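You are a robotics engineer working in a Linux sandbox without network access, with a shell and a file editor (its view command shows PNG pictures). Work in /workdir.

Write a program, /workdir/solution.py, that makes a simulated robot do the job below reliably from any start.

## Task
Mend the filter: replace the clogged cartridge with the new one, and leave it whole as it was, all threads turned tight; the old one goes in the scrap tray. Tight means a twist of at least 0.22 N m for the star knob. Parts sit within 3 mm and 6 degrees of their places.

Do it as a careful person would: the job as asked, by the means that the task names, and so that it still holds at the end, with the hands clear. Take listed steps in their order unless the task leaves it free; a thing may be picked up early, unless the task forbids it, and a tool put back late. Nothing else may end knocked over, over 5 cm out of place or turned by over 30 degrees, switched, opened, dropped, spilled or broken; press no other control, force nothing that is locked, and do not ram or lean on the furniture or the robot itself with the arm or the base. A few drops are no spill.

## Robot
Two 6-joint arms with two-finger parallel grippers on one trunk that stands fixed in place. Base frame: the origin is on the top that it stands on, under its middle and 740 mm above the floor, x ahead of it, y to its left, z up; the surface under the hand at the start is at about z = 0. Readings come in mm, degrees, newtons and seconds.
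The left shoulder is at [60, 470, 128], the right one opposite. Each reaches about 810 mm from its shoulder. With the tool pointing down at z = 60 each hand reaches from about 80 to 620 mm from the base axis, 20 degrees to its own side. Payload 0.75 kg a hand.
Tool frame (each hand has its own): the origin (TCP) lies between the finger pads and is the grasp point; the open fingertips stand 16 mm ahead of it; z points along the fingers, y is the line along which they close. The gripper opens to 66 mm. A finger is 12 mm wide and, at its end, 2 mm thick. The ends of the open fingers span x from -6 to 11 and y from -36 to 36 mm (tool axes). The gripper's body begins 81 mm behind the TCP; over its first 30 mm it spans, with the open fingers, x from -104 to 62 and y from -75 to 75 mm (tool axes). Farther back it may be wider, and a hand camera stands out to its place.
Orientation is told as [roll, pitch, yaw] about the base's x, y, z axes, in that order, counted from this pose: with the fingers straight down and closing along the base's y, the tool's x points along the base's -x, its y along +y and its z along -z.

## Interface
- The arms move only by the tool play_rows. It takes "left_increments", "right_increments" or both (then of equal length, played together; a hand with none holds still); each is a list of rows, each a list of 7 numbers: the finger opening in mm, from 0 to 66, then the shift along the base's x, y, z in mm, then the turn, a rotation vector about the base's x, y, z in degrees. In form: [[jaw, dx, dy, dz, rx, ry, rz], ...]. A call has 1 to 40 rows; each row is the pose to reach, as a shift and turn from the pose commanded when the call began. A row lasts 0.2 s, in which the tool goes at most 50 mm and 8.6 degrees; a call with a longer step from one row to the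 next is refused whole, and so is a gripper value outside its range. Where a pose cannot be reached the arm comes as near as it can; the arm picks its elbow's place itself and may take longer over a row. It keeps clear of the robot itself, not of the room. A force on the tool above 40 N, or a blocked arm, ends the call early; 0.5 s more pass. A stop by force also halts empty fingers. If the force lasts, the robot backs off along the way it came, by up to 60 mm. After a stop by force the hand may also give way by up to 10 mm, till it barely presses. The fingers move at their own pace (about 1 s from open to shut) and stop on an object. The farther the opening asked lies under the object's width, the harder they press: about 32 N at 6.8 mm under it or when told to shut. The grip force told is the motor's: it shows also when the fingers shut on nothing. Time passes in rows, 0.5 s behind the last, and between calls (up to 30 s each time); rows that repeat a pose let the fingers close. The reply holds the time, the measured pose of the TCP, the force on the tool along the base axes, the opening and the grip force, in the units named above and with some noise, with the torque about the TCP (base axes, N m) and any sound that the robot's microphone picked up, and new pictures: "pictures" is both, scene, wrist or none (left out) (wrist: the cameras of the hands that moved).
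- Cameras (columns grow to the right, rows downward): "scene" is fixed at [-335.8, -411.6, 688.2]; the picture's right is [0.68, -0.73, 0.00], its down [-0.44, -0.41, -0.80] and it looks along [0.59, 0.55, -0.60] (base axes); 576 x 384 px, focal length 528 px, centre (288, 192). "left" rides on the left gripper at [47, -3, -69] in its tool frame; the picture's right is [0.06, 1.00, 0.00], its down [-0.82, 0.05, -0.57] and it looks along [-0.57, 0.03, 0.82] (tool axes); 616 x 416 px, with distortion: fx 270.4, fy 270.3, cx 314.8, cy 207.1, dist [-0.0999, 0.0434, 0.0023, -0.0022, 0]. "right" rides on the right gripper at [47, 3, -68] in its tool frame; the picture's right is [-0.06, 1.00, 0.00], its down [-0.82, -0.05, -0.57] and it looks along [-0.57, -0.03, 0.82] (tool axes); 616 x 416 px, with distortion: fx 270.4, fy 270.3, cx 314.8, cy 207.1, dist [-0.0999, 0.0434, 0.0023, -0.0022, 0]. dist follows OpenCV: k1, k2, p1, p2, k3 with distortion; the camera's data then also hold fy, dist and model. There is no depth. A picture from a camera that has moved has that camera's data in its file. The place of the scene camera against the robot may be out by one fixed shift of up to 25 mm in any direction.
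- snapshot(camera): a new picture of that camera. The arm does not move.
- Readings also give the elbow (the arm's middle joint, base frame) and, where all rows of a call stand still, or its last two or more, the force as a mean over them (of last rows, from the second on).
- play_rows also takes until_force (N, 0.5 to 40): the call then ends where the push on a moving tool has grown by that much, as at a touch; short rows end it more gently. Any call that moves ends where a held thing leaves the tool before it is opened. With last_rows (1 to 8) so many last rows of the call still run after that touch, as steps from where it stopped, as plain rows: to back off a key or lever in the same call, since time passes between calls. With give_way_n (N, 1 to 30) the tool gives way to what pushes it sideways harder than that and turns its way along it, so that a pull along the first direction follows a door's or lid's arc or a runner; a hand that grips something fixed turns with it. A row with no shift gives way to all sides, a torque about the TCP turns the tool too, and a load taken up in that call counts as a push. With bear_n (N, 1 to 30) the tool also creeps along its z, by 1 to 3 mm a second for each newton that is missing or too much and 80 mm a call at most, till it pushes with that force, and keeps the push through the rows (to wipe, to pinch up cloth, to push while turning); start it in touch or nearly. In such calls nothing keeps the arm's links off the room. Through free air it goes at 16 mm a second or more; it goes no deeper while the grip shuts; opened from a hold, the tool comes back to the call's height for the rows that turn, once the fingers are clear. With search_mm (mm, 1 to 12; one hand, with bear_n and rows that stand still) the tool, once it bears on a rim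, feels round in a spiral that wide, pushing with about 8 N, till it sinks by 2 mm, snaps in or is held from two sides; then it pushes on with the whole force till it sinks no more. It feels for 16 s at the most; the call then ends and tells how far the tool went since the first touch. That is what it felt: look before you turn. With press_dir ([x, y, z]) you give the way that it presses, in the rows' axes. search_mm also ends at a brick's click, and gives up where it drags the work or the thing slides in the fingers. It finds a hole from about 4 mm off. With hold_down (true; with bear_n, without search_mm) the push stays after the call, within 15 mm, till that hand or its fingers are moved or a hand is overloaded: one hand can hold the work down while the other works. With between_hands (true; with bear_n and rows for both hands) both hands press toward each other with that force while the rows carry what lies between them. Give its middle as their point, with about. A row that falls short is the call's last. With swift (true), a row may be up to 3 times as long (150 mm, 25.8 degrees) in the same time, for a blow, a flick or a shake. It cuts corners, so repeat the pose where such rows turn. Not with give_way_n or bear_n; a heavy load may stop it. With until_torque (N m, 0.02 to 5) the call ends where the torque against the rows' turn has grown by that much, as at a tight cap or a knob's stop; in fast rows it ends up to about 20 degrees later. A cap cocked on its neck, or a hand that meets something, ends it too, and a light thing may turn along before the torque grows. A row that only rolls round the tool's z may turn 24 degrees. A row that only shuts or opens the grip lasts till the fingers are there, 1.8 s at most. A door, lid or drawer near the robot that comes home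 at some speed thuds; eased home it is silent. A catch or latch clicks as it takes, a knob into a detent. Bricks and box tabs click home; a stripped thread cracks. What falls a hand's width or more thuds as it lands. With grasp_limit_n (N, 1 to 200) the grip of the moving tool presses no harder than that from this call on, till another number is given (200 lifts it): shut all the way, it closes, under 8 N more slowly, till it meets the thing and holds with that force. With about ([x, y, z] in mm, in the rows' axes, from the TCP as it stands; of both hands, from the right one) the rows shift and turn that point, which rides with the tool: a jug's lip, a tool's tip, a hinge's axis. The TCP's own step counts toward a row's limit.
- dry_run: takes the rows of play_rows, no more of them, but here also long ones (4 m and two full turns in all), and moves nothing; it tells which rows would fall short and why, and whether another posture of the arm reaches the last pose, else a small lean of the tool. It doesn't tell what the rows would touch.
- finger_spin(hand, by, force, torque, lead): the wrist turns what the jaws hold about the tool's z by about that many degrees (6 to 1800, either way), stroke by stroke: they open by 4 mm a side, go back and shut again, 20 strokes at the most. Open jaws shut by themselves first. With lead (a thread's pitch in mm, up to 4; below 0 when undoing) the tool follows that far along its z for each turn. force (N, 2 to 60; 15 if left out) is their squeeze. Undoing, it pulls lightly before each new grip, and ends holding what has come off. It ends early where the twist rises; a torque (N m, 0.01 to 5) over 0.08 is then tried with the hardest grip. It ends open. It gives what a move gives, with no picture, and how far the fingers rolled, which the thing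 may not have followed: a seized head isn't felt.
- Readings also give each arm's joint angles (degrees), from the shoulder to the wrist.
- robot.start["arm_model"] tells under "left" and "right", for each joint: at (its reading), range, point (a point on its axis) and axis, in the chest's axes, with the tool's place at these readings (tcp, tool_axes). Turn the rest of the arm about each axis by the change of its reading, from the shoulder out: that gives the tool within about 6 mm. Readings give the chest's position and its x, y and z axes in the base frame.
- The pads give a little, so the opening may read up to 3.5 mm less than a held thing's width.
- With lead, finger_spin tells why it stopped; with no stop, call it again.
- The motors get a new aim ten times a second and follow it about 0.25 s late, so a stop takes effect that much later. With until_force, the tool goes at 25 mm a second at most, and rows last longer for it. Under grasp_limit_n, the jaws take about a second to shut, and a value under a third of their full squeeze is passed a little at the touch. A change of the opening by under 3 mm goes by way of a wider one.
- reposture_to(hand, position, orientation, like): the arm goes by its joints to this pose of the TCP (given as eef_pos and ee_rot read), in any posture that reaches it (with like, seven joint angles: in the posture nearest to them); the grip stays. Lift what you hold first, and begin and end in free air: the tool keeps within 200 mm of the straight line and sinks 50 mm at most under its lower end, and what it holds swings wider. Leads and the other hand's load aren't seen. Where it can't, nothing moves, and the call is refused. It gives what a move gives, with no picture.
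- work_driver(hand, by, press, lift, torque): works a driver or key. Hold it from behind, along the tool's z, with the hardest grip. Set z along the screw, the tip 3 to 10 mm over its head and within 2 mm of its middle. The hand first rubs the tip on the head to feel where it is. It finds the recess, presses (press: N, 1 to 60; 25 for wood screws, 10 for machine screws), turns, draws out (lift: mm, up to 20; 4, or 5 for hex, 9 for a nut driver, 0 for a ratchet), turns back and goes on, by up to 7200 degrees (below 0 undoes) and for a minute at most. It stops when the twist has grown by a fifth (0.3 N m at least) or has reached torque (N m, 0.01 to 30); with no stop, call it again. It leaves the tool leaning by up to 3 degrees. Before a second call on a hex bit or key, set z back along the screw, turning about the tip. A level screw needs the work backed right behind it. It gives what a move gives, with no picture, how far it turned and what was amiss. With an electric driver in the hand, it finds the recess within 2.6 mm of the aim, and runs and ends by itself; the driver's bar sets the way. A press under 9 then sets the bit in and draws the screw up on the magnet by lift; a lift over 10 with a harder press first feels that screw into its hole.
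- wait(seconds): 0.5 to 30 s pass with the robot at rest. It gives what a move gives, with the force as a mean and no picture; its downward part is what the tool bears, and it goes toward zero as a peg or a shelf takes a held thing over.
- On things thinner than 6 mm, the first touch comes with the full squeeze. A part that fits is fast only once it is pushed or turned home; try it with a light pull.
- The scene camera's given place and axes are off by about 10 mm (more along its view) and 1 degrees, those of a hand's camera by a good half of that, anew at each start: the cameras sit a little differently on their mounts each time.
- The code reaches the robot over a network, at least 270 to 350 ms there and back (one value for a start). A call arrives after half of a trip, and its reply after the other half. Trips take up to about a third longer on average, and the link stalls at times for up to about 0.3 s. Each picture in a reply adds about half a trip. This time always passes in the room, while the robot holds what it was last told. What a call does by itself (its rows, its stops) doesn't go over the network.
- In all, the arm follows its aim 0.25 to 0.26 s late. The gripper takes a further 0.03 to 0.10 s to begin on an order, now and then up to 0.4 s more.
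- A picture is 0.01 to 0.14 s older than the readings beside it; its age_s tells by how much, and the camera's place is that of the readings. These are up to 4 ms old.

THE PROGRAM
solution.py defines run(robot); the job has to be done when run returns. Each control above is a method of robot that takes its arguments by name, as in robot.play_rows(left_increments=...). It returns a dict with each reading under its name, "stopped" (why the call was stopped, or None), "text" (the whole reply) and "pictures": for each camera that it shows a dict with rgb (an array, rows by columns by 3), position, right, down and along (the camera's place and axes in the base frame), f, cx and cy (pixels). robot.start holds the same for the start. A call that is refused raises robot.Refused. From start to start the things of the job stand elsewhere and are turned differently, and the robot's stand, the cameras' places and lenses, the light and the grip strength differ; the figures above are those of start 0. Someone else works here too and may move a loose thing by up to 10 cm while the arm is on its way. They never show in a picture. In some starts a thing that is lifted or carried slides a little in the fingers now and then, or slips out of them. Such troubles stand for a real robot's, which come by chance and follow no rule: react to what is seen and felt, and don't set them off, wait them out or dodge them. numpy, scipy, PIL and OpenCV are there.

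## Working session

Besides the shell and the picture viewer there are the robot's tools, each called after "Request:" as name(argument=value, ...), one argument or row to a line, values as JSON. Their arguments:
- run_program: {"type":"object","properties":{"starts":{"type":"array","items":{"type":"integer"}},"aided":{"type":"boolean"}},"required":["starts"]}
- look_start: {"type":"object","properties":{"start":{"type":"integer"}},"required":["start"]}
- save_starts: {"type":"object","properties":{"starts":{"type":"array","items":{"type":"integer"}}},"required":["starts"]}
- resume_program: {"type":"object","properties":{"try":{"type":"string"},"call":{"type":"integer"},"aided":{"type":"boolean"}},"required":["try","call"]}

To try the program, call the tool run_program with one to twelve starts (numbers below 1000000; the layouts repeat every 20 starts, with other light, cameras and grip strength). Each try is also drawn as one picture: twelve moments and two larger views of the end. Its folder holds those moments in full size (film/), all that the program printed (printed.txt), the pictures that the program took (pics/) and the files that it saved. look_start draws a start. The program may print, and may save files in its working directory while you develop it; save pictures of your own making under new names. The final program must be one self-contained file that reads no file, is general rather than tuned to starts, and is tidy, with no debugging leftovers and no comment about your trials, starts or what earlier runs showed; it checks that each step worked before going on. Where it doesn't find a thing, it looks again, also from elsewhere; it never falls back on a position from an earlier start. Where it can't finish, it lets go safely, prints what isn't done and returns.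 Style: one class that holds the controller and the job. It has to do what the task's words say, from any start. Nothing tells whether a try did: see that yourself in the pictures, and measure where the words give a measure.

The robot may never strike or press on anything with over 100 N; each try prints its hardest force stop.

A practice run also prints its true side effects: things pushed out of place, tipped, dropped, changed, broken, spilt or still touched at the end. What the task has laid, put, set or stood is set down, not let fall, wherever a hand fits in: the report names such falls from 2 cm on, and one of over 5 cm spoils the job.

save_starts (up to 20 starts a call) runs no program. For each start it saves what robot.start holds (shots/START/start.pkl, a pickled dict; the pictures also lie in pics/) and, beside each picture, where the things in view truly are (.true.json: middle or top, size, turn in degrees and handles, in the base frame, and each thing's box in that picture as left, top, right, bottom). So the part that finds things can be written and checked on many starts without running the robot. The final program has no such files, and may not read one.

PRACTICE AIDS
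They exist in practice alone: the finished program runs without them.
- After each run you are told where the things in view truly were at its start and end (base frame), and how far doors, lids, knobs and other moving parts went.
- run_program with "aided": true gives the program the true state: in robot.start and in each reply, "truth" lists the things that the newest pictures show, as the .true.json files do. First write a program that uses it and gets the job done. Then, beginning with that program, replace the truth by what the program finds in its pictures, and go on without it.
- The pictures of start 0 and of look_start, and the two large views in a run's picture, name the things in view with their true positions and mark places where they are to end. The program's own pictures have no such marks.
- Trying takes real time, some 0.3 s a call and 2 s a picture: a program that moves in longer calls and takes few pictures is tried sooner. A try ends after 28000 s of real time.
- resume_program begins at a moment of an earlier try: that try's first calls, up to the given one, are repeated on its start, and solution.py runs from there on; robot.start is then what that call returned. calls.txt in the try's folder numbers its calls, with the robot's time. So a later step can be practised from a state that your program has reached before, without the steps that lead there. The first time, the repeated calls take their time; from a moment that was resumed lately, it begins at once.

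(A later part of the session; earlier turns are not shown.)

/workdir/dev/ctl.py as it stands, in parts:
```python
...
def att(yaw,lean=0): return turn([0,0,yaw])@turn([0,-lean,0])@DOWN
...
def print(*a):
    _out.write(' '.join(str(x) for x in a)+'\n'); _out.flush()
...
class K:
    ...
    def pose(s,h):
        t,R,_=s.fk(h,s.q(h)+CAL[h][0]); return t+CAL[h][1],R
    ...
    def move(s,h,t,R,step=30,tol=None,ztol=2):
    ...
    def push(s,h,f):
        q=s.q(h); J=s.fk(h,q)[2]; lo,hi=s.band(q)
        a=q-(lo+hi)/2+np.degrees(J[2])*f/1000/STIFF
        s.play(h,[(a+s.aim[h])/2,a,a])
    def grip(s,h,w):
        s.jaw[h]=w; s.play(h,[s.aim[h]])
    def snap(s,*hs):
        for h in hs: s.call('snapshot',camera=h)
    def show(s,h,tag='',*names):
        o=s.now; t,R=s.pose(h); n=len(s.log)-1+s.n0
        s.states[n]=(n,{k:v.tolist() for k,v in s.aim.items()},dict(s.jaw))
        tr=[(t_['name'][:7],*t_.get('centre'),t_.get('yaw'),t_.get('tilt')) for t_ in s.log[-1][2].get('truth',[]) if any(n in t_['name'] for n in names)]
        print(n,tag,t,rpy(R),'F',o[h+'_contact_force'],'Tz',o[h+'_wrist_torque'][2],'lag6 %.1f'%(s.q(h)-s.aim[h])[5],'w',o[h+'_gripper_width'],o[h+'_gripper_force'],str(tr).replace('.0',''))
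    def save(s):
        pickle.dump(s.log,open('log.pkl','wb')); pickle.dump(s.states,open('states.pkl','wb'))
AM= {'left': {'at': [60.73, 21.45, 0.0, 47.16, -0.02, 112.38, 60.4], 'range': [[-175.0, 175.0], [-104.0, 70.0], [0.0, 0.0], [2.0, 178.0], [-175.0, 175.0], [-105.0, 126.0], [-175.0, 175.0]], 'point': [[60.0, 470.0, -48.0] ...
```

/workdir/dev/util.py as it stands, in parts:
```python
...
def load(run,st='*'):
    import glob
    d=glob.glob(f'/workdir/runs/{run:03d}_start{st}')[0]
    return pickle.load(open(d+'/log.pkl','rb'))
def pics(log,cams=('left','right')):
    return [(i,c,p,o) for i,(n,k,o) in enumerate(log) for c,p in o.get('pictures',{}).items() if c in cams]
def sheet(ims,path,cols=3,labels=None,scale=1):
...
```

View /tmp/a.png

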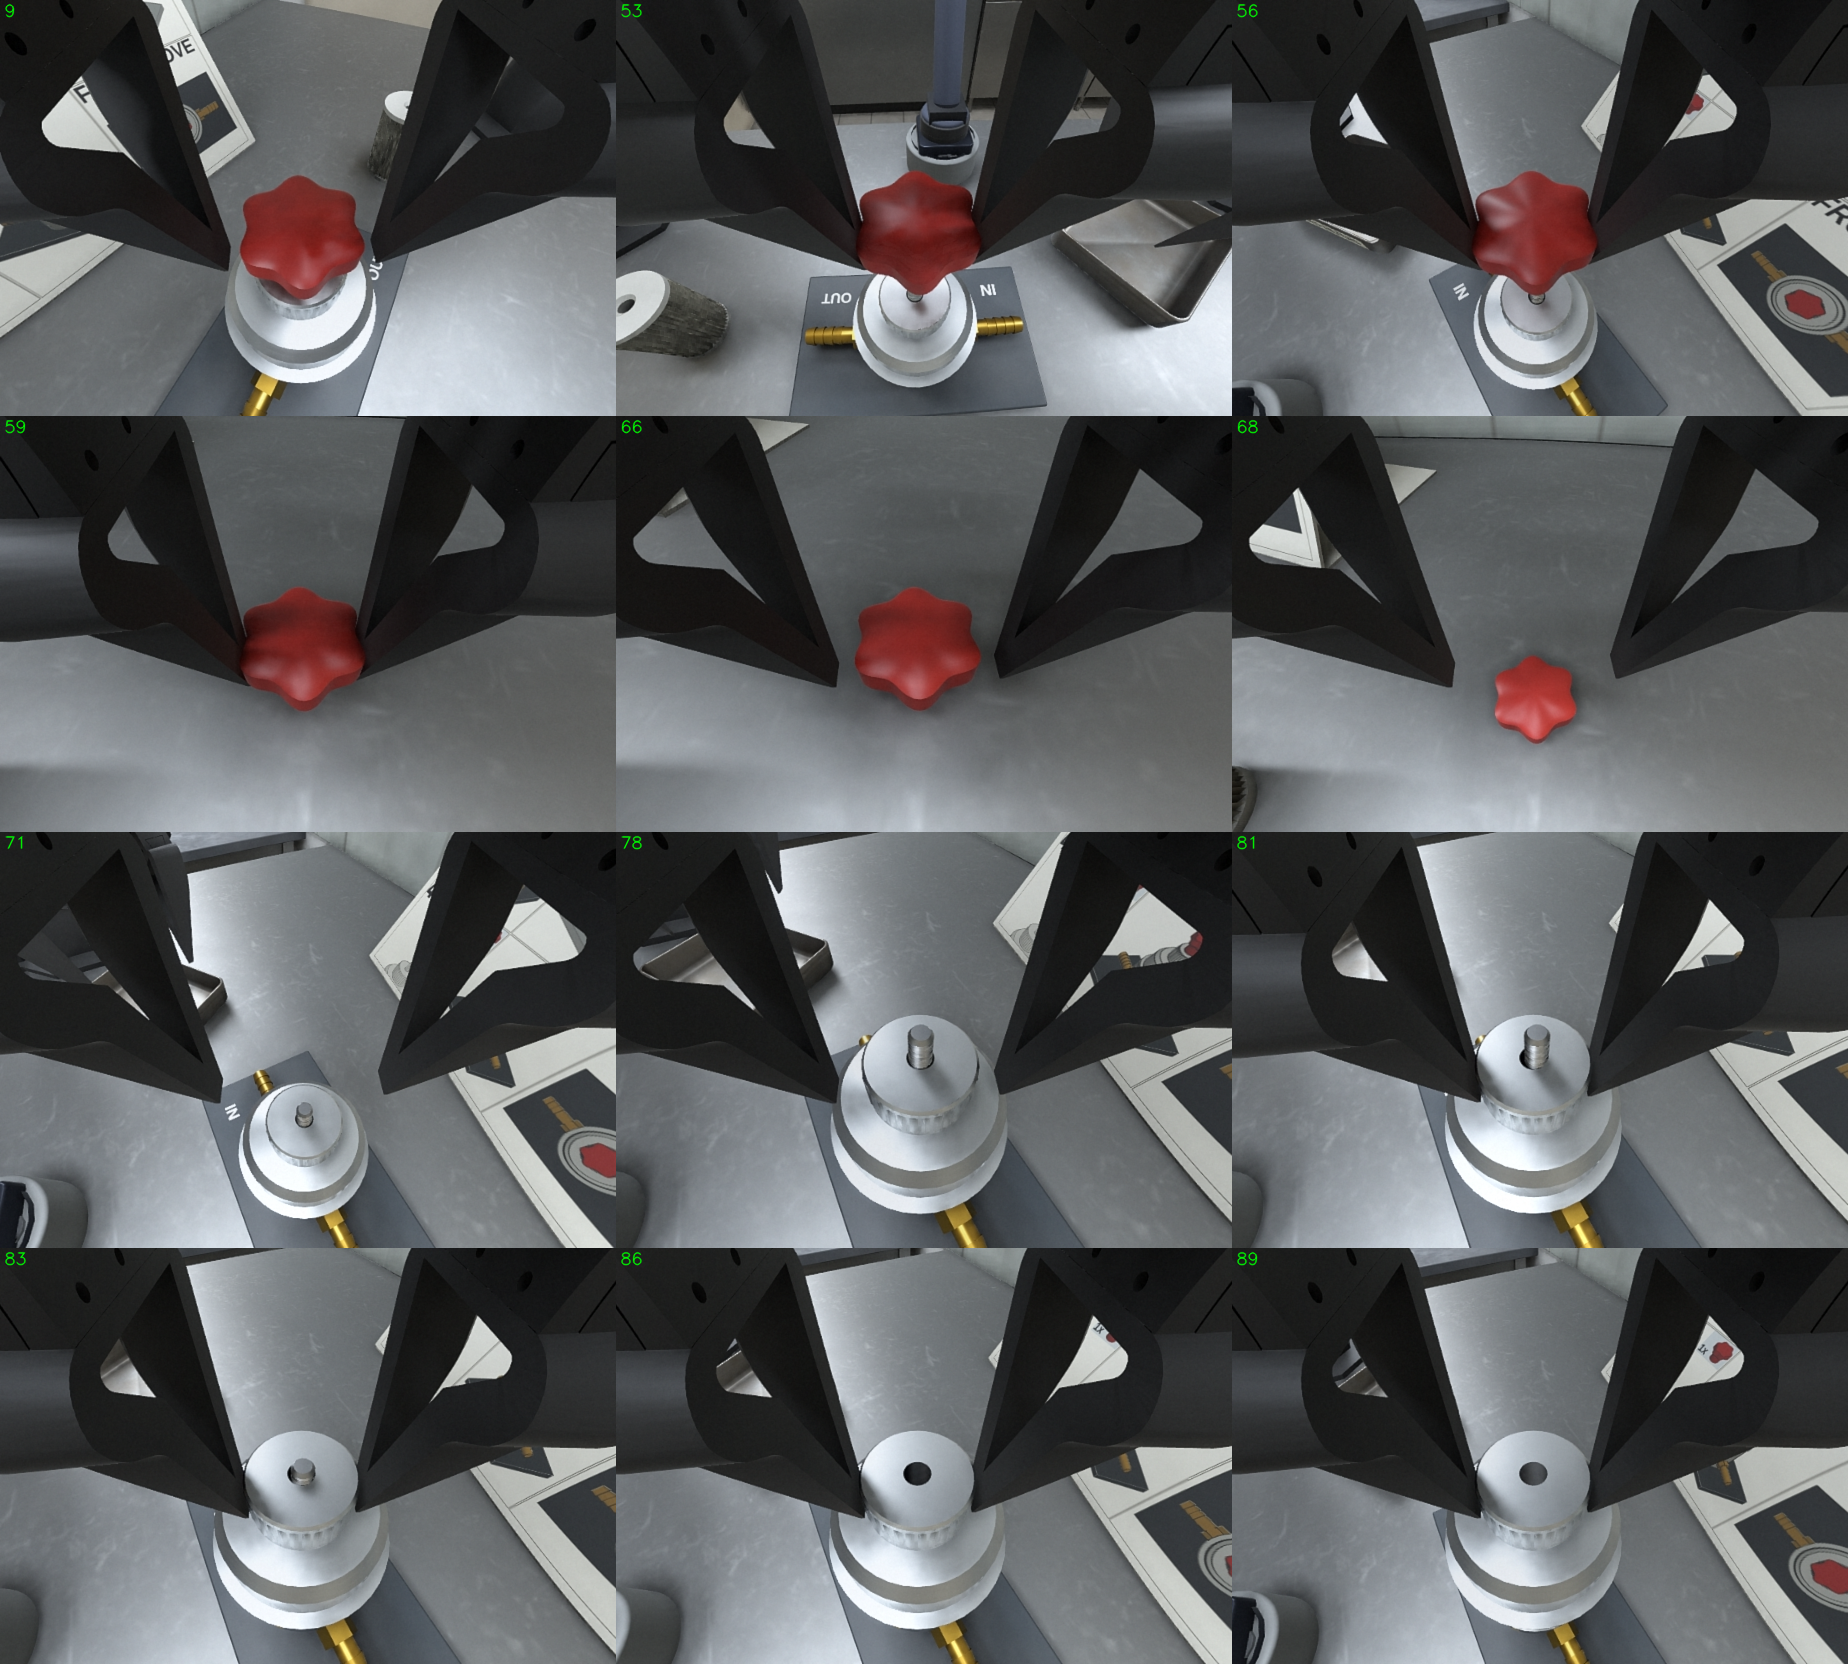

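View /tmp/b.png

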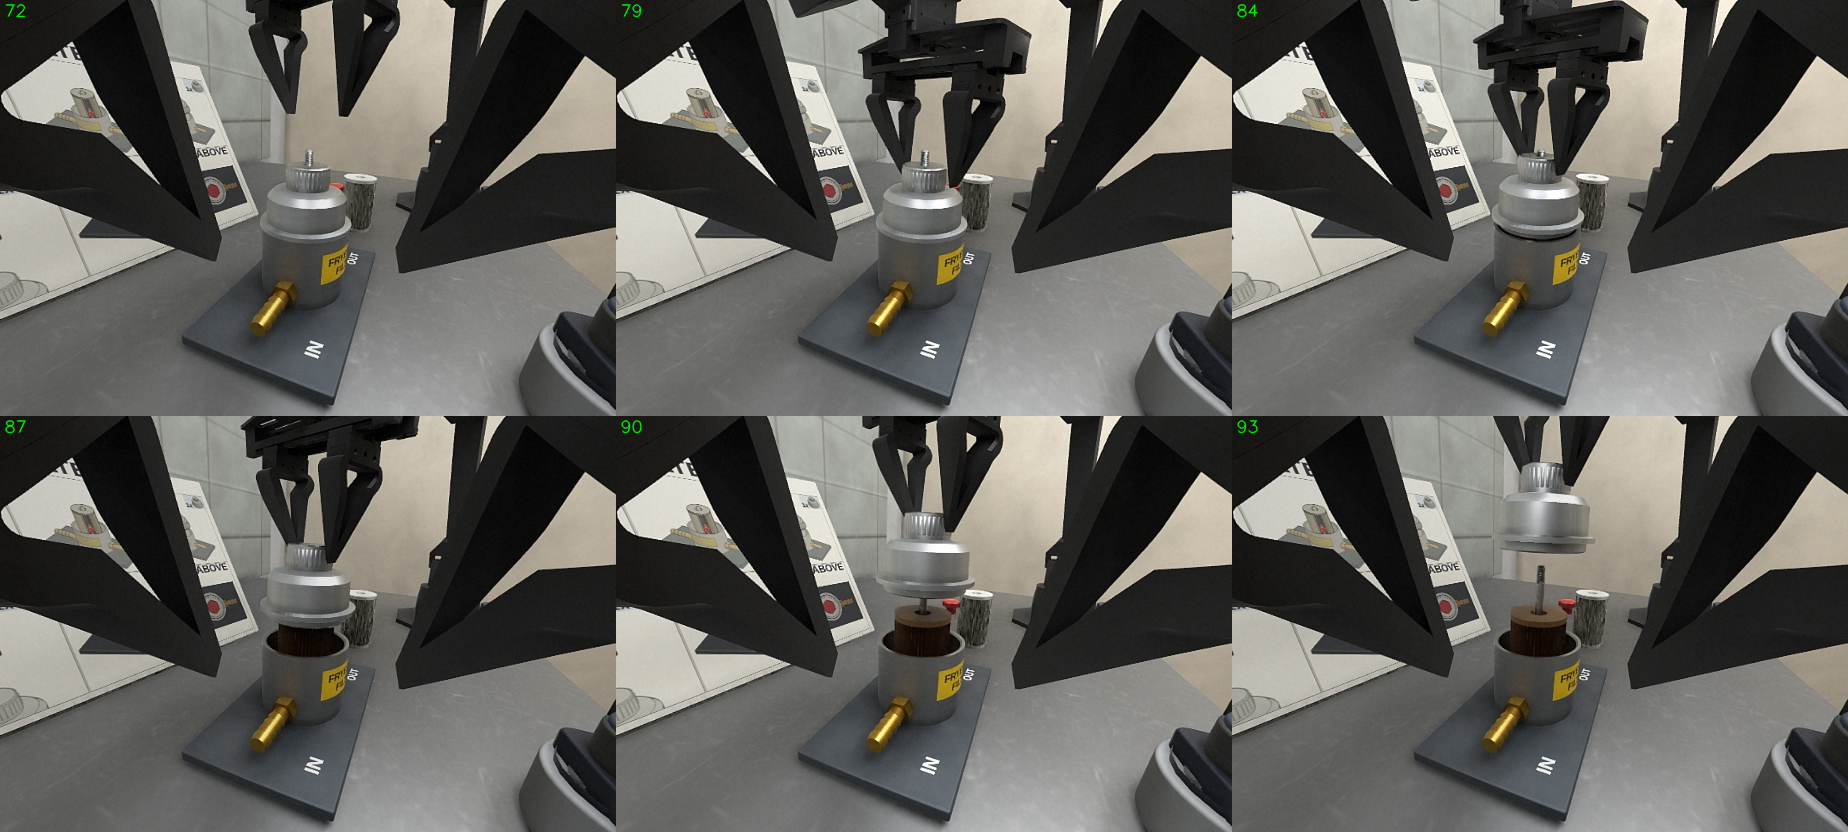

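View /workdir/start0/pics/000_scene.png

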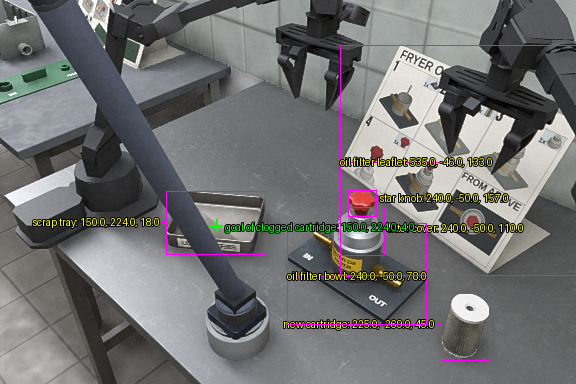

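```bash
cd /workdir/dev && ST=$(python -c "
import pickle; print(pickle.load(open('../runs/007_start0/states.pkl','rb'))[93])") && cat > e7.py <<EOF
def run(robot):
    b=K(robot,state=$ST); h='right'; L='left'
    try:
        b.move(h,[330,-530,235],att(-10)); b.move(h,[330,-530,80],att(-10),tol=1.5); b.snap(h); b.show(h,'over','cover')
        for z in (66,62):
            b.move(h,[330,-530,z],att(-10),step=4); b.show(h,'down','cover')
        b.push(h,-1); b.grip(h,60); b.snap(h); b.show(h,'open','cover')
        b.move(h,[330,-530,130],att(-10),step=10); b.snap(h); b.show(h,'left','cover')
        A=att(-71,28)
        b.move(L,[200,70,230],A); b.move(L,[241,-51,190],A,tol=1.5); b.snap(L)
        b.move(L,[241,-51,100],A,step=10,tol=1); b.snap(L); b.show(L,'at old','clogged')
        b.grip(L,0); b.snap(L); b.show(L,'shut','clogged','bowl')
        for z in (115,150,200,245):
            b.move(L,[241,-51,z],A,step=8); b.snap(L); b.show(L,'lift','clogged','bowl')
        A=att(-70,28)
        b.move(L,[150,224,240],A); b.snap(L); b.move(L,[150,224,100],A,tol=2); b.snap(L); b.show(L,'over tray','clogged')
        for z in (85,80):
            b.move(L,[150,224,z],A,step=4); b.show(L,'down','clogged')
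        b.push(L,-1); b.grip(L,66); b.move(L,[150,224,160],A,step=10); b.snap(L); b.show(L,'left','clogged')
        b.move(L,[190,100,170],att(-71,45)); b.snap(L)
        A=att(50)
        b.move(h,[330,-530,200],att(-10)); b.move(h,[241,-51,210],att(66)); b.snap(h); b.move(h,[225,-269,200],A); b.move(h,[225,-269,140],A,tol=1.5); b.snap(h)
        c=[t for t in b.log[-1][2]['truth'] if t['name']=='new cartridge'][0]['centre'][:2]
        b.jaw[h]=66
        b.move(h,[*c,78],A,step=10,tol=.7); b.snap(h); b.show(h,'at new','new')
        b.grip(h,0); b.snap(h); b.show(h,'shut','new')
        b.move(h,[*c,245],A,step=15); b.snap(h); b.show(h,'up','new')
        A=att(66)
        for off in (9,7,5,3):
            b.move(h,[241+off,-51,243],A,tol=.7); b.snap(h,L); b.show(h,'over %d'%off,'new','bowl')
            for z in (229,225):
                b.move(h,[241+off,-51,z],A,step=4); b.show(h,'down','new','bowl')
            b.snap(h,L)
            b.move(h,[241+off,-51,243],A,step=5)
        b.move(h,[241,-51,243],A,tol=.7); b.show(h,'over','new','bowl')
        for z in (225,180,140,115,104,98):
            b.move(h,[241,-51,z],A,step=6); b.snap(h); b.show(h,'down','new','bowl')
        b.push(h,-1); b.grip(h,66); b.move(h,[241,-51,210],A,step=12); b.snap(h,L); b.show(h,'left','new','bowl')
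    finally:
        b.save()
EOF
cat ctl.py e7.py > ../solution.py; grep -c "^AM" ctl.py e6.py
```

```text
ctl.py:1
e6.py:0
```

Request:
resume_program(
  try="007_start0",
  call=93,
  aided=true,
)

```text
start 0: the program ran to its end; ended at 370 s after 122 calls; force stops 0; side effects: none; picture: runs/008_start0/film.png
truly, at the start (base frame, mm): new cartridge middle [225.0, -269.0, 45.0], turned -105.0 degrees; filter cover middle [240.0, -50.0, 110.0], turned -90.0 degrees; star knob middle [240.0, -50.0, 157.0], turned -90.0 degrees; filter scrap top [150.0, 224.0, 4.0], turned -55.0 degrees; oil filter bowl middle [240.0, -50.0, 78.0], turned -90.0 degrees; scrap tray middle [150.0, 224.0, 18.0], turned -55.0 degrees; oil filter leaflet middle [535.0, -46.0, 133.0], turned -102.0 degrees
truly, at the end (base frame, mm): new cartridge middle [241.0, -52.0, 67.0], turned -90.0 degrees; filter cover middle [332.0, -528.0, 33.0], turned -168.0 degrees; star knob middle [303.0, -428.0, 15.0], turned -20.0 degrees; clogged cartridge middle [150.0, 223.0, 49.0], turned -89.0 degrees; filter scrap top [150.0, 224.0, 4.0], turned -55.0 degrees; oil filter bowl middle [241.0, -51.0, 78.0], turned -90.0 degrees; scrap tray middle [150.0, 224.0, 18.0], turned -55.0 degrees; oil filter leaflet middle [535.0, -46.0, 133.0], turned -102.0 degrees
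```

```bash
cd /workdir/dev && grep -v "err" ../runs/008_start0/out.txt | cut -c1-220;  python -c "
from util import *
log=load(8,0)
P=pics(log)
R=[(i,p) for i,c,p,o in P if c=='right']
print([i for i,p in R])
R=[R[k] for k in (0,2,3,4,5,6,7,8,9,17,21,22)]
sheet([p['rgb'][::-1,::-1] for i,p in R],'/tmp/a.png',3,[i+93 for i,p in R])
R=[(i,p) for i,c,p,o in P if c=='left']
R=[R[k] for k in (1,2,3,7,8,10,12,13,-1)]
sheet([p['rgb'][::-1,::-1] for i,p in R],'/tmp/b.png',3,[i+93 for i,p in R])
"
```

```text
96 over [ 329.8 -530.7   80.7] [ -0.2  -0.  -10.1] F [0.7, 0.2, 1.0] Tz -0.01 lag6 0.1 w 39.1 31.8 [('filter ', 330, -529, 48, -167, 0)]
97 down [ 330.4 -529.6   66.3] [-0.1 -0.  -9.6] F [1.1, 0.0, 1.4] Tz 0.05 lag6 -0.0 w 39.1 32.6 [('filter ', 331, -528, 33, -166, 1)]
98 down [ 331.9 -529.3   64.8] [  0.2  -0.3 -10.2] F [-2.1, 1.8, 12.9] Tz -0.01 lag6 -0.1 w 38.8 31.7 [('filter ', 332, -528, 33, -168, 0)]
101 open [ 331.9 -529.2   64.9] [  0.2  -0.3 -10.1] F [-1.4, -0.4, 0.2] Tz 0.0 lag6 -0.1 w 59.8 0.0 [('filter ', 332, -528, 33, -168, 0)]
103 left [ 330.8 -532.   130.2] [-0.2  0.1 -9.9] F [1.6, -0.2, -2.3] Tz 0.01 lag6 -0.3 w 59.8 0.1 [('filter ', 332, -528, 33, -168, 0)]
116 at old [241.  -50.1  98.9] [  0.  -27.4 -71. ] F [-1.5, 4.3, -0.9] Tz 0.0 lag6 -0.4 w 66.0 0.1 [('clogged', 241, -51, 67, -90, 0)]
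118 shut [241.7 -50.8  99.3] [  0.3 -27.5 -70.9] F [-1.9, 2.8, -0.6] Tz 0.01 lag6 0.1 w 52.4 31.8 [('clogged', 240, -51, 67, -89, 0), ('oil fil', 241, -51, 78, -90, 0)]
120 lift [241.8 -50.7 114.1] [ -0.1 -27.5 -70.8] F [0.6, -4.7, -3.2] Tz 0.01 lag6 0.1 w 52.4 31.9 [('clogged', 240, -52, 82, -90, 0), ('oil fil', 241, -51, 78, -90, 0)]
122 lift [241.4 -50.1 147.9] [  0.1 -27.3 -71.1] F [0.9, -1.0, -5.0] Tz -0.06 lag6 -0.2 w 52.4 31.1 [('clogged', 241, -51, 116, -90, 0), ('oil fil', 241, -51, 78, -90, 0)]
124 lift [241.4 -50.7 199. ] [  0.2 -27.6 -71.2] F [-0.8, -0.6, -4.7] Tz -0.02 lag6 -0.3 w 52.4 31.1 [('clogged', 241, -52, 167, -90, 0), ('oil fil', 241, -51, 78, -90, 0)]
126 lift [239.8 -50.6 246.4] [ -0.4 -28.1 -70.9] F [-2.6, 7.8, -4.1] Tz 0.02 lag6 -0.2 w 52.4 32.1 [('clogged', 239, -52, 214, -89, 1), ('oil fil', 241, -51, 78, -90, 0)]
130 over tray [149.9 224.5  99.6] [  0.2 -28.1 -70.3] F [0.0, -0.9, 2.0] Tz -0.03 lag6 -0.1 w 52.4 31.4 [('clogged', 150, 224, 65, -89, 1)]
131 down [150.  224.6  85.1] [ -0.3 -27.8 -69.6] F [-0.2, -0.4, 0.8] Tz -0.01 lag6 -0.0 w 52.4 32.0 [('clogged', 149, 224, 51, -88, 1)]
132 down [150.7 222.3  82.9] [  0.1 -28.5 -70.2] F [-1.6, 2.2, 9.0] Tz 0.02 lag6 -0.4 w 52.1 31.5 [('clogged', 150, 222, 49, -88, 0)]
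136 left [150.3 222.5 161.1] [ -0.2 -28.1 -70. ] F [-0.4, 0.5, -2.8] Tz 0.01 lag6 -0.3 w 66.0 0.0 [('clogged', 150, 223, 49, -89, 0)]
149 at new [ 225.2 -269.1   77.4] [-0.2 -0.1 50.1] F [1.0, -0.3, 1.1] Tz -0.08 lag6 0.2 w 66.0 0.0 [('new car', 225, -269, 45, -105, 0)]
151 shut [ 225.3 -269.2   77.3] [-0.2 -0.1 50.1] F [-0.6, -1.0, 2.6] Tz 0.01 lag6 0.2 w 52.7 31.8 [('new car', 225, -269, 45, -105, 0)]
153 up [ 225.7 -268.5  247.2] [ 0.2 -0.4 50. ] F [-1.0, -0.2, -4.3] Tz 0.01 lag6 -0.1 w 52.7 31.9 [('new car', 226, -268, 214, -105, 1)]
159 over 9 [250.  -51.  242.7] [-0.1  0.4 66.1] F [-2.5, -6.9, -3.7] Tz 0.03 lag6 0.1 w 52.7 31.7 [('new car', 250, -50, 211, -89, 0), ('oil fil', 241, -51, 78, -90, 0)]
160 down [250.1 -51.6 232.8] [-0.1 -0.3 66. ] F [2.4, 8.5, 6.3] Tz -0.01 lag6 -0.2 w 52.7 32.1 [('new car', 250, -51, 201, -89, 0), ('oil fil', 241, -51, 78, -90, 0)]
161 down [250.2 -51.8 232.8] [-0.1 -1.4 66. ] F [1.9, 4.8, 10.6] Tz 0.03 lag6 -0.1 w 52.4 31.9 [('new car', 251, -51, 201, -89, 0), ('oil fil', 241, -51, 78, -90, 0)]
168 over 7 [247.5 -50.7 241.6] [ 0.1  0.4 66. ] F [2.2, 5.1, 0.7] Tz -0.01 lag6 -0.1 w 52.4 31.7 [('new car', 247, -51, 210, -89, 2), ('oil fil', 241, -51, 78, -90, 0)]
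169 down [248.6 -50.8 232.9] [-0.1 -0.4 66.4] F [2.2, 6.6, 5.4] Tz -0.04 lag6 -0.3 w 52.4 32.2 [('new car', 249, -50, 201, -89, 1), ('oil fil', 241, -51, 78, -90, 0)]
170 down [248.4 -51.9 232.8] [-0.1 -1.2 66. ] F [1.6, 6.1, 8.3] Tz -0.01 lag6 -0.2 w 52.4 31.7 [('new car', 249, -51, 201, -89, 0), ('oil fil', 241, -51, 78, -90, 0)]
178 over 5 [246.5 -50.8 244. ] [-0.2  0.1 65.9] F [-1.0, -0.9, -3.1] Tz 0.01 lag6 0.3 w 52.4 31.3 [('new car', 247, -50, 212, -90, 1), ('oil fil', 241, -51, 78, -90, 0)]
179 down [246.7 -51.6 232.9] [-0.  -0.6 65.9] F [2.6, 5.9, 4.5] Tz -0.02 lag6 0.1 w 52.4 31.4 [('new car', 247, -51, 201, -90, 1), ('oil fil', 241, -51, 78, -90, 0)]
180 down [247.1 -50.7 232.7] [ 0.  -1.1 65.9] F [1.1, 2.6, 14.8] Tz 0.02 lag6 -0.0 w 52.4 31.7 [('new car', 247, -50, 201, -90, 1), ('oil fil', 241, -51, 78, -90, 0)]
189 over 3 [244.  -51.  244.7] [-0.5 -0.4 66.3] F [3.0, 6.9, 1.2] Tz 0.0 lag6 -0.1 w 52.4 32.0 [('new car', 244, -51, 213, -90, 2), ('oil fil', 241, -51, 78, -90, 0)]
190 down [243.7 -50.6 228.7] [ 0.4 -0.1 65.8] F [2.4, 8.5, 3.2] Tz 0.0 lag6 -0.0 w 52.4 31.7 [('new car', 243, -50, 197, -90, 2), ('oil fil', 241, -51, 78, -90, 0)]
191 down [243.1 -50.4 224.2] [ 0.1 -0.  66.2] F [3.3, 8.3, 2.3] Tz 0.0 lag6 0.0 w 52.4 31.1 [('new car', 243, -50, 192, -90, 2), ('oil fil', 241, -51, 78, -90, 0)]
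198 over [241.4 -51.3 242.8] [-0.2 -0.3 65.9] F [2.2, 5.7, 0.9] Tz 0.0 lag6 0.3 w 52.4 30.8 [('new car', 242, -51, 211, -90, 2), ('oil fil', 241, -51, 78, -90, 0)]
200 down [241.1 -50.4 224.1] [-0.   0.1 66.2] F [2.9, 9.0, 3.0] Tz -0.02 lag6 0.0 w 52.4 31.6 [('new car', 241, -51, 192, -90, 2), ('oil fil', 241, -51, 78, -90, 0)]
202 down [241.4 -50.7 181.3] [ 0.1 -0.1 65.7] F [2.8, 6.3, 1.2] Tz -0.03 lag6 0.0 w 52.4 31.8 [('new car', 241, -51, 149, -90, 2), ('oil fil', 241, -51, 78, -90, 0)]
204 down [241.3 -50.6 138.7] [-0.2  0.  66.1] F [0.1, 2.0, 1.9] Tz -0.05 lag6 0.1 w 52.4 31.2 [('new car', 242, -51, 107, -90, 2), ('oil fil', 241, -51, 78, -90, 0)]
206 down [240.8 -50.6 114.2] [ 0.1  0.1 66. ] F [0.8, 0.5, 2.0] Tz 0.01 lag6 -0.1 w 52.4 31.5 [('new car', 241, -51, 82, -90, 1), ('oil fil', 241, -51, 78, -90, 0)]
208 down [241.1 -51.  103.5] [ 0.  0. 66.] F [0.4, 1.6, 2.5] Tz -0.01 lag6 -0.0 w 52.4 31.5 [('new car', 241, -51, 72, -90, 1), ('oil fil', 241, -51, 78, -90, 0)]
210 down [241.2 -50.9  99.2] [ 0.   0.  65.9] F [0.6, 1.0, 7.4] Tz 0.03 lag6 -0.0 w 52.4 31.8 [('new car', 242, -51, 67, -90, 1), ('oil fil', 241, -51, 78, -90, 0)]
215 left [240.6 -51.1 212.5] [ 0.  -0.4 66.2] F [-2.3, -4.2, -3.3] Tz 0.01 lag6 -0.0 w 66.0 0.0 [('new car', 241, -52, 67, -90, 0), ('oil fil', 241, -51, 78, -90, 0)]
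[3, 8, 10, 48, 51, 56, 58, 60, 65, 69, 74, 78, 84, 88, 95, 99, 107, 109, 111, 113, 115, 117, 121]
```

View /tmp/a.png

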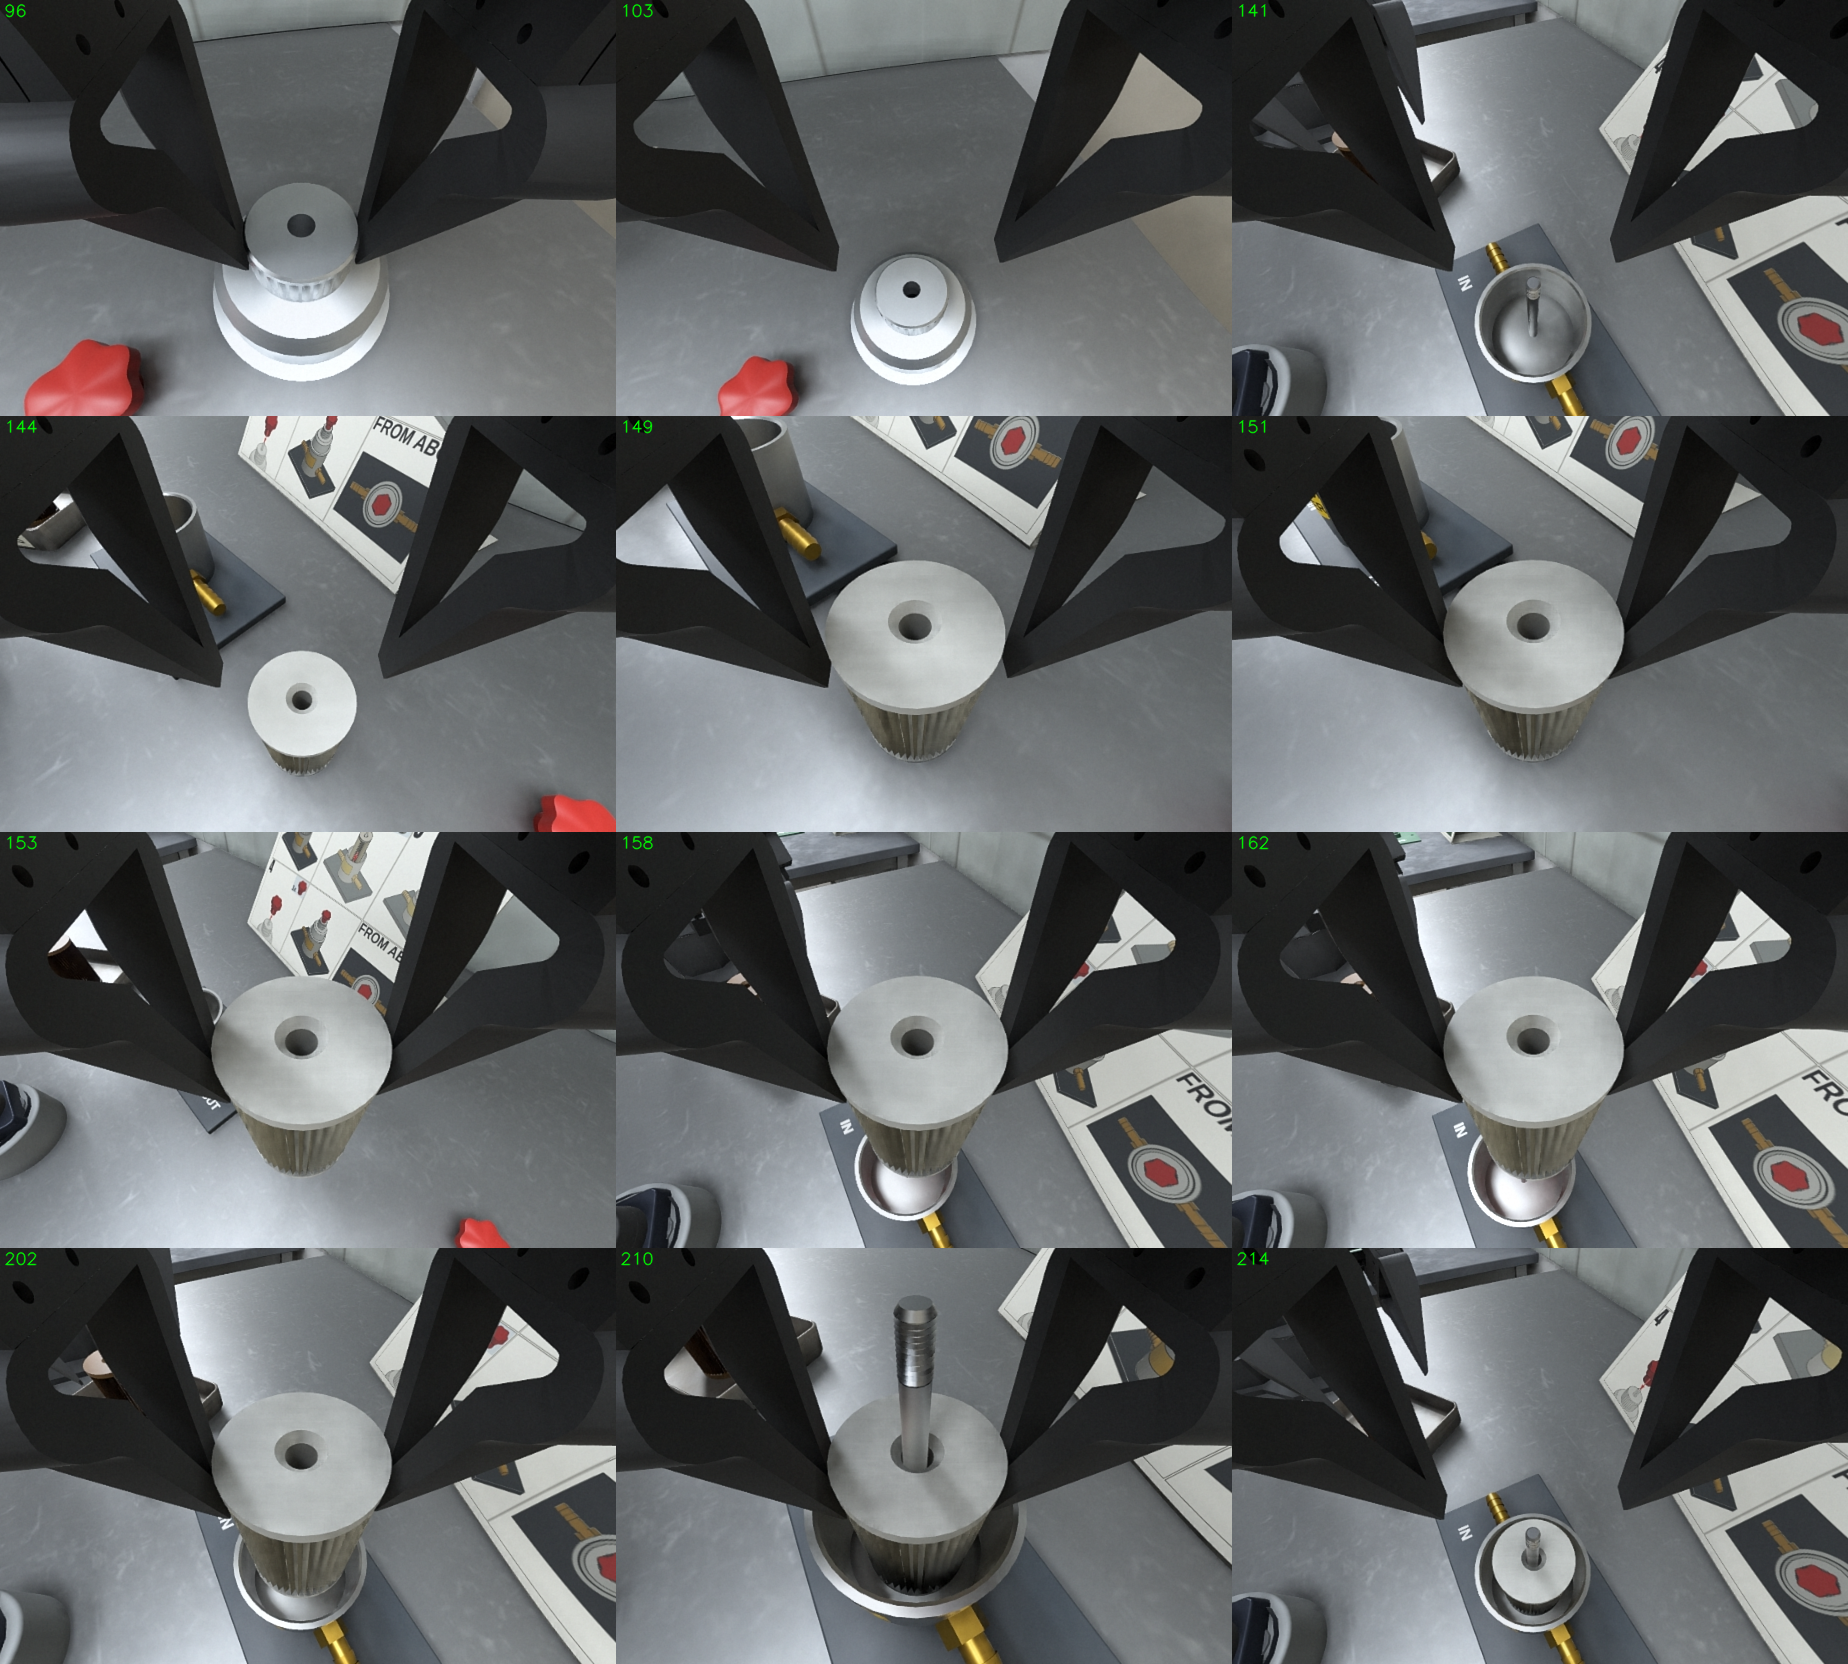

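View /tmp/b.png

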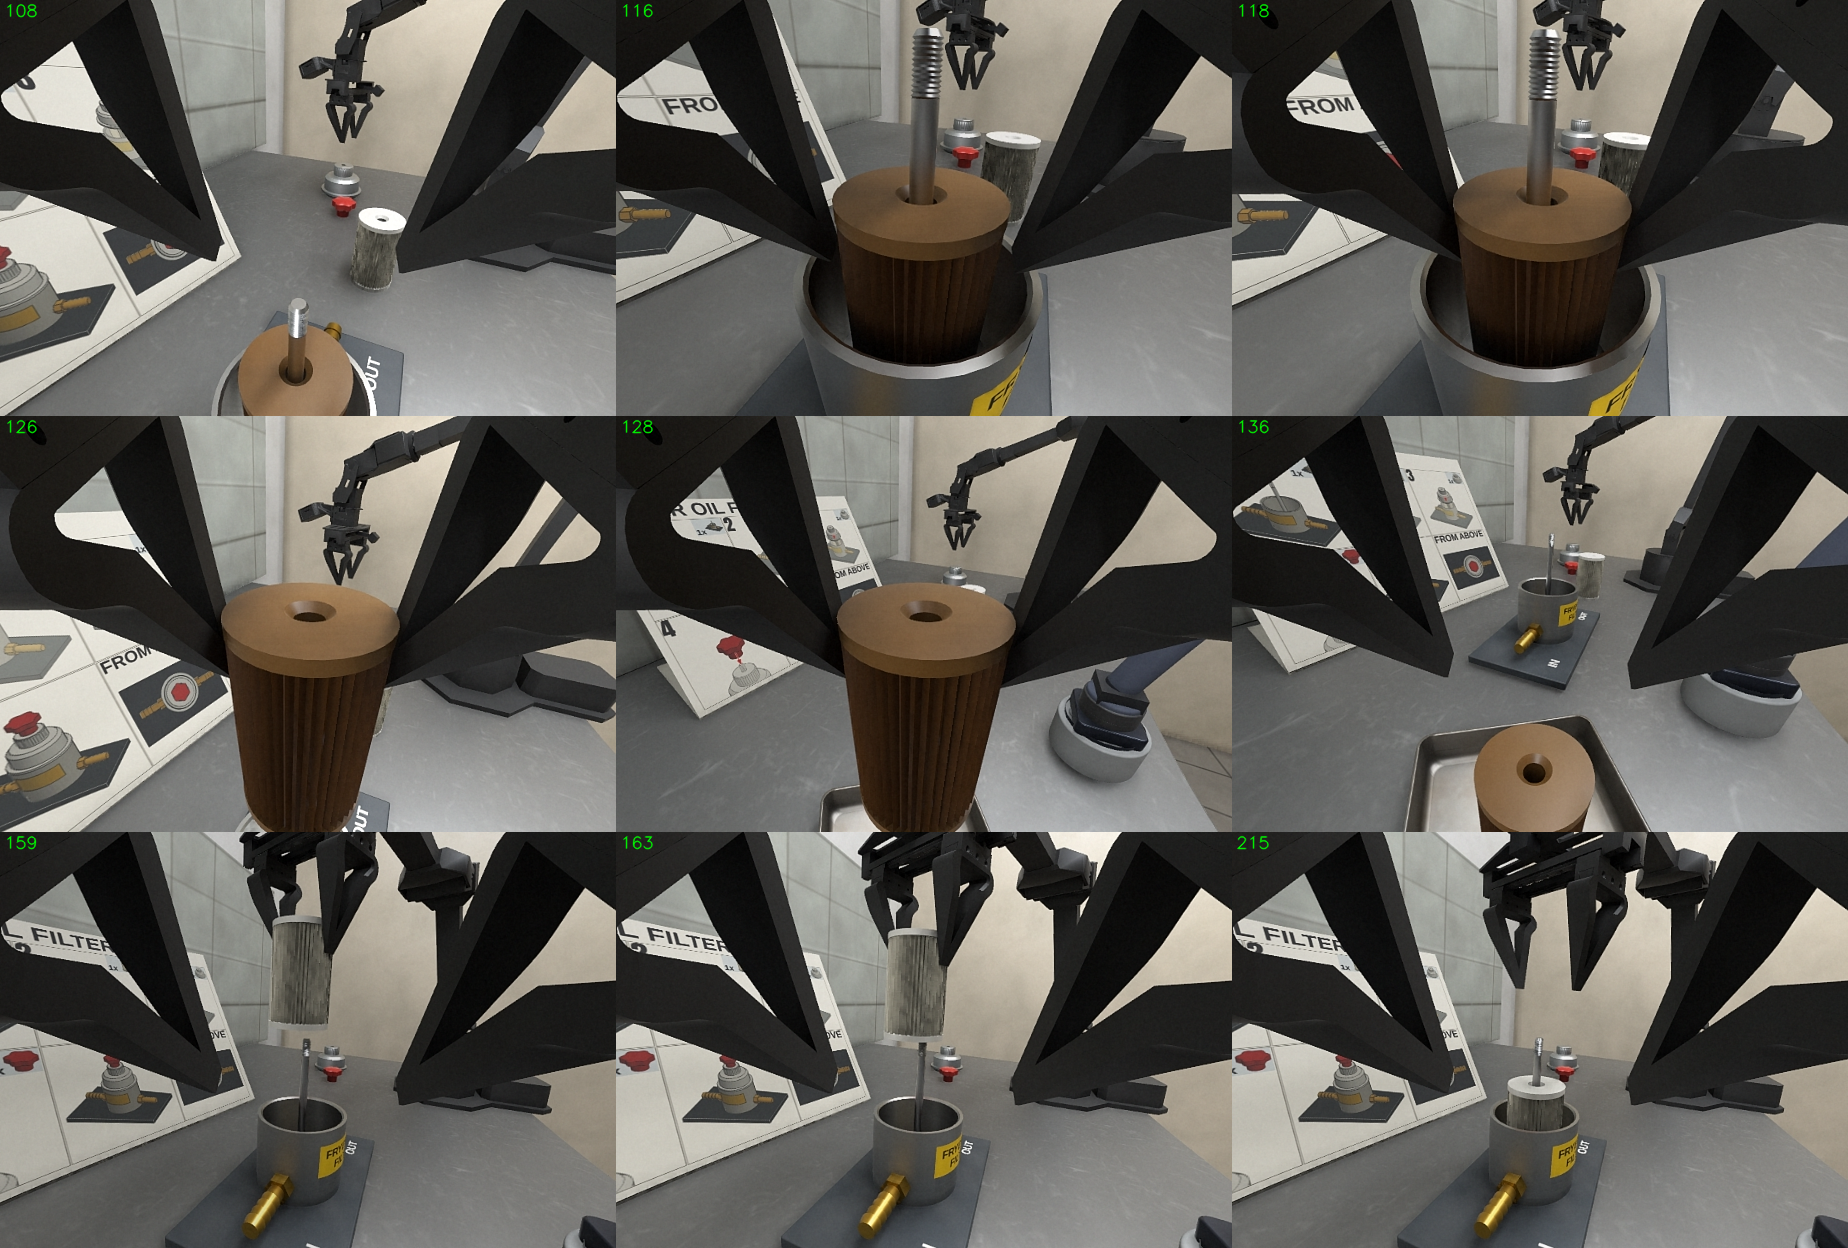

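```bash
cd /workdir/dev && tail -2 ../runs/008_start0/calls.txt; ST=$(python -c "
import pickle; print(pickle.load(open('../runs/008_start0/states.pkl','rb'))[215])") && cat > e8.py <<EOF
def run(robot):
    b=K(robot,state=$ST); h='right'; L='left'
    try:
        A=att(-10); c=[332,-529.5]
        b.move(h,[*c,200],A); b.move(h,[*c,110],A,tol=1.5); b.snap(h)
        b.move(h,[*c,63],A,step=10,tol=.7); b.grip(h,0); b.snap(h); b.show(h,'shut','cover')
        b.move(h,[*c,232],A,step=15); b.snap(h); A=att(66)
        for off in (7,5,3.5,2.5):
            b.move(h,[241+off,-51,232 if off==7 else 200],A,tol=.7); b.snap(h,L); b.show(h,'over %.1f'%off,'cover','bowl')
            for z in range(195,135,-5):
                b.move(h,[241+off,-51,z],A,step=6)
                if b.pose(h)[0][2]>z+4: break
            b.snap(h); b.show(h,'down to %d'%z,'cover','bowl')
        b.move(h,[241,-51,200],A,step=6,tol=.7)
        for z in (170,150,143,138):
            b.move(h,[241,-51,z],A,step=6); b.show(h,'down','cover','bowl')
        b.push(h,-1); b.grip(h,60); b.move(h,[241,-51,210],A,step=12); b.snap(h,L); b.show(h,'left','cover','bowl')
        A=att(10); c=[303,-429.5]
        b.move(h,[*c,200],A); b.move(h,[*c,70],A,tol=1.5); b.snap(h)
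        b.move(h,[*c,25],A,step=10,tol=.7); b.grip(h,0); b.snap(h); b.show(h,'shut','knob')
        b.move(h,[*c,205],A,step=15); b.snap(h); A=att(66)
        for off in (5,3.5,2.5,1.5,0):
            b.move(h,[241+off,-51,192],A,tol=.5); b.snap(h,L); b.show(h,'over %.1f'%off,'knob','bowl')
            for z in (177,172):
                b.move(h,[241+off,-51,z],A,step=5); b.show(h,'down to %d'%z,'knob','bowl')
                if b.pose(h)[0][2]>z+3: break
    finally:
        b.save()
EOF
cat ctl.py e8.py > ../solution.py
```

```text
214 368.9 s snapshot
215 369.4 s snapshot
```

Request:
resume_program(
  try="008_start0",
  call=215,
  aided=true,
)

```text
start 0: the program ran to its end; ended at 551 s after 116 calls; force stops 0; side effects: filter knob is still touched; picture: runs/009_start0/film.png
truly, at the start (base frame, mm): new cartridge middle [225.0, -269.0, 45.0], turned -105.0 degrees; filter cover middle [240.0, -50.0, 110.0], turned -90.0 degrees; star knob middle [240.0, -50.0, 157.0], turned -90.0 degrees; filter scrap top [150.0, 224.0, 4.0], turned -55.0 degrees; oil filter bowl middle [240.0, -50.0, 78.0], turned -90.0 degrees; scrap tray middle [150.0, 224.0, 18.0], turned -55.0 degrees; oil filter leaflet middle [535.0, -46.0, 133.0], turned -102.0 degrees
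truly, at the end (base frame, mm): filter cover middle [241.0, -53.0, 110.0], turned -93.0 degrees; star knob middle [241.0, -52.0, 169.0], turned 36.0 degrees; clogged cartridge middle [150.0, 223.0, 49.0], turned -89.0 degrees; filter scrap top [150.0, 224.0, 4.0], turned -55.0 degrees; oil filter bowl middle [241.0, -52.0, 78.0], turned -90.0 degrees; scrap tray middle [150.0, 224.0, 18.0], turned -55.0 degrees; oil filter leaflet middle [535.0, -46.0, 133.0], turned -102.0 degrees
```

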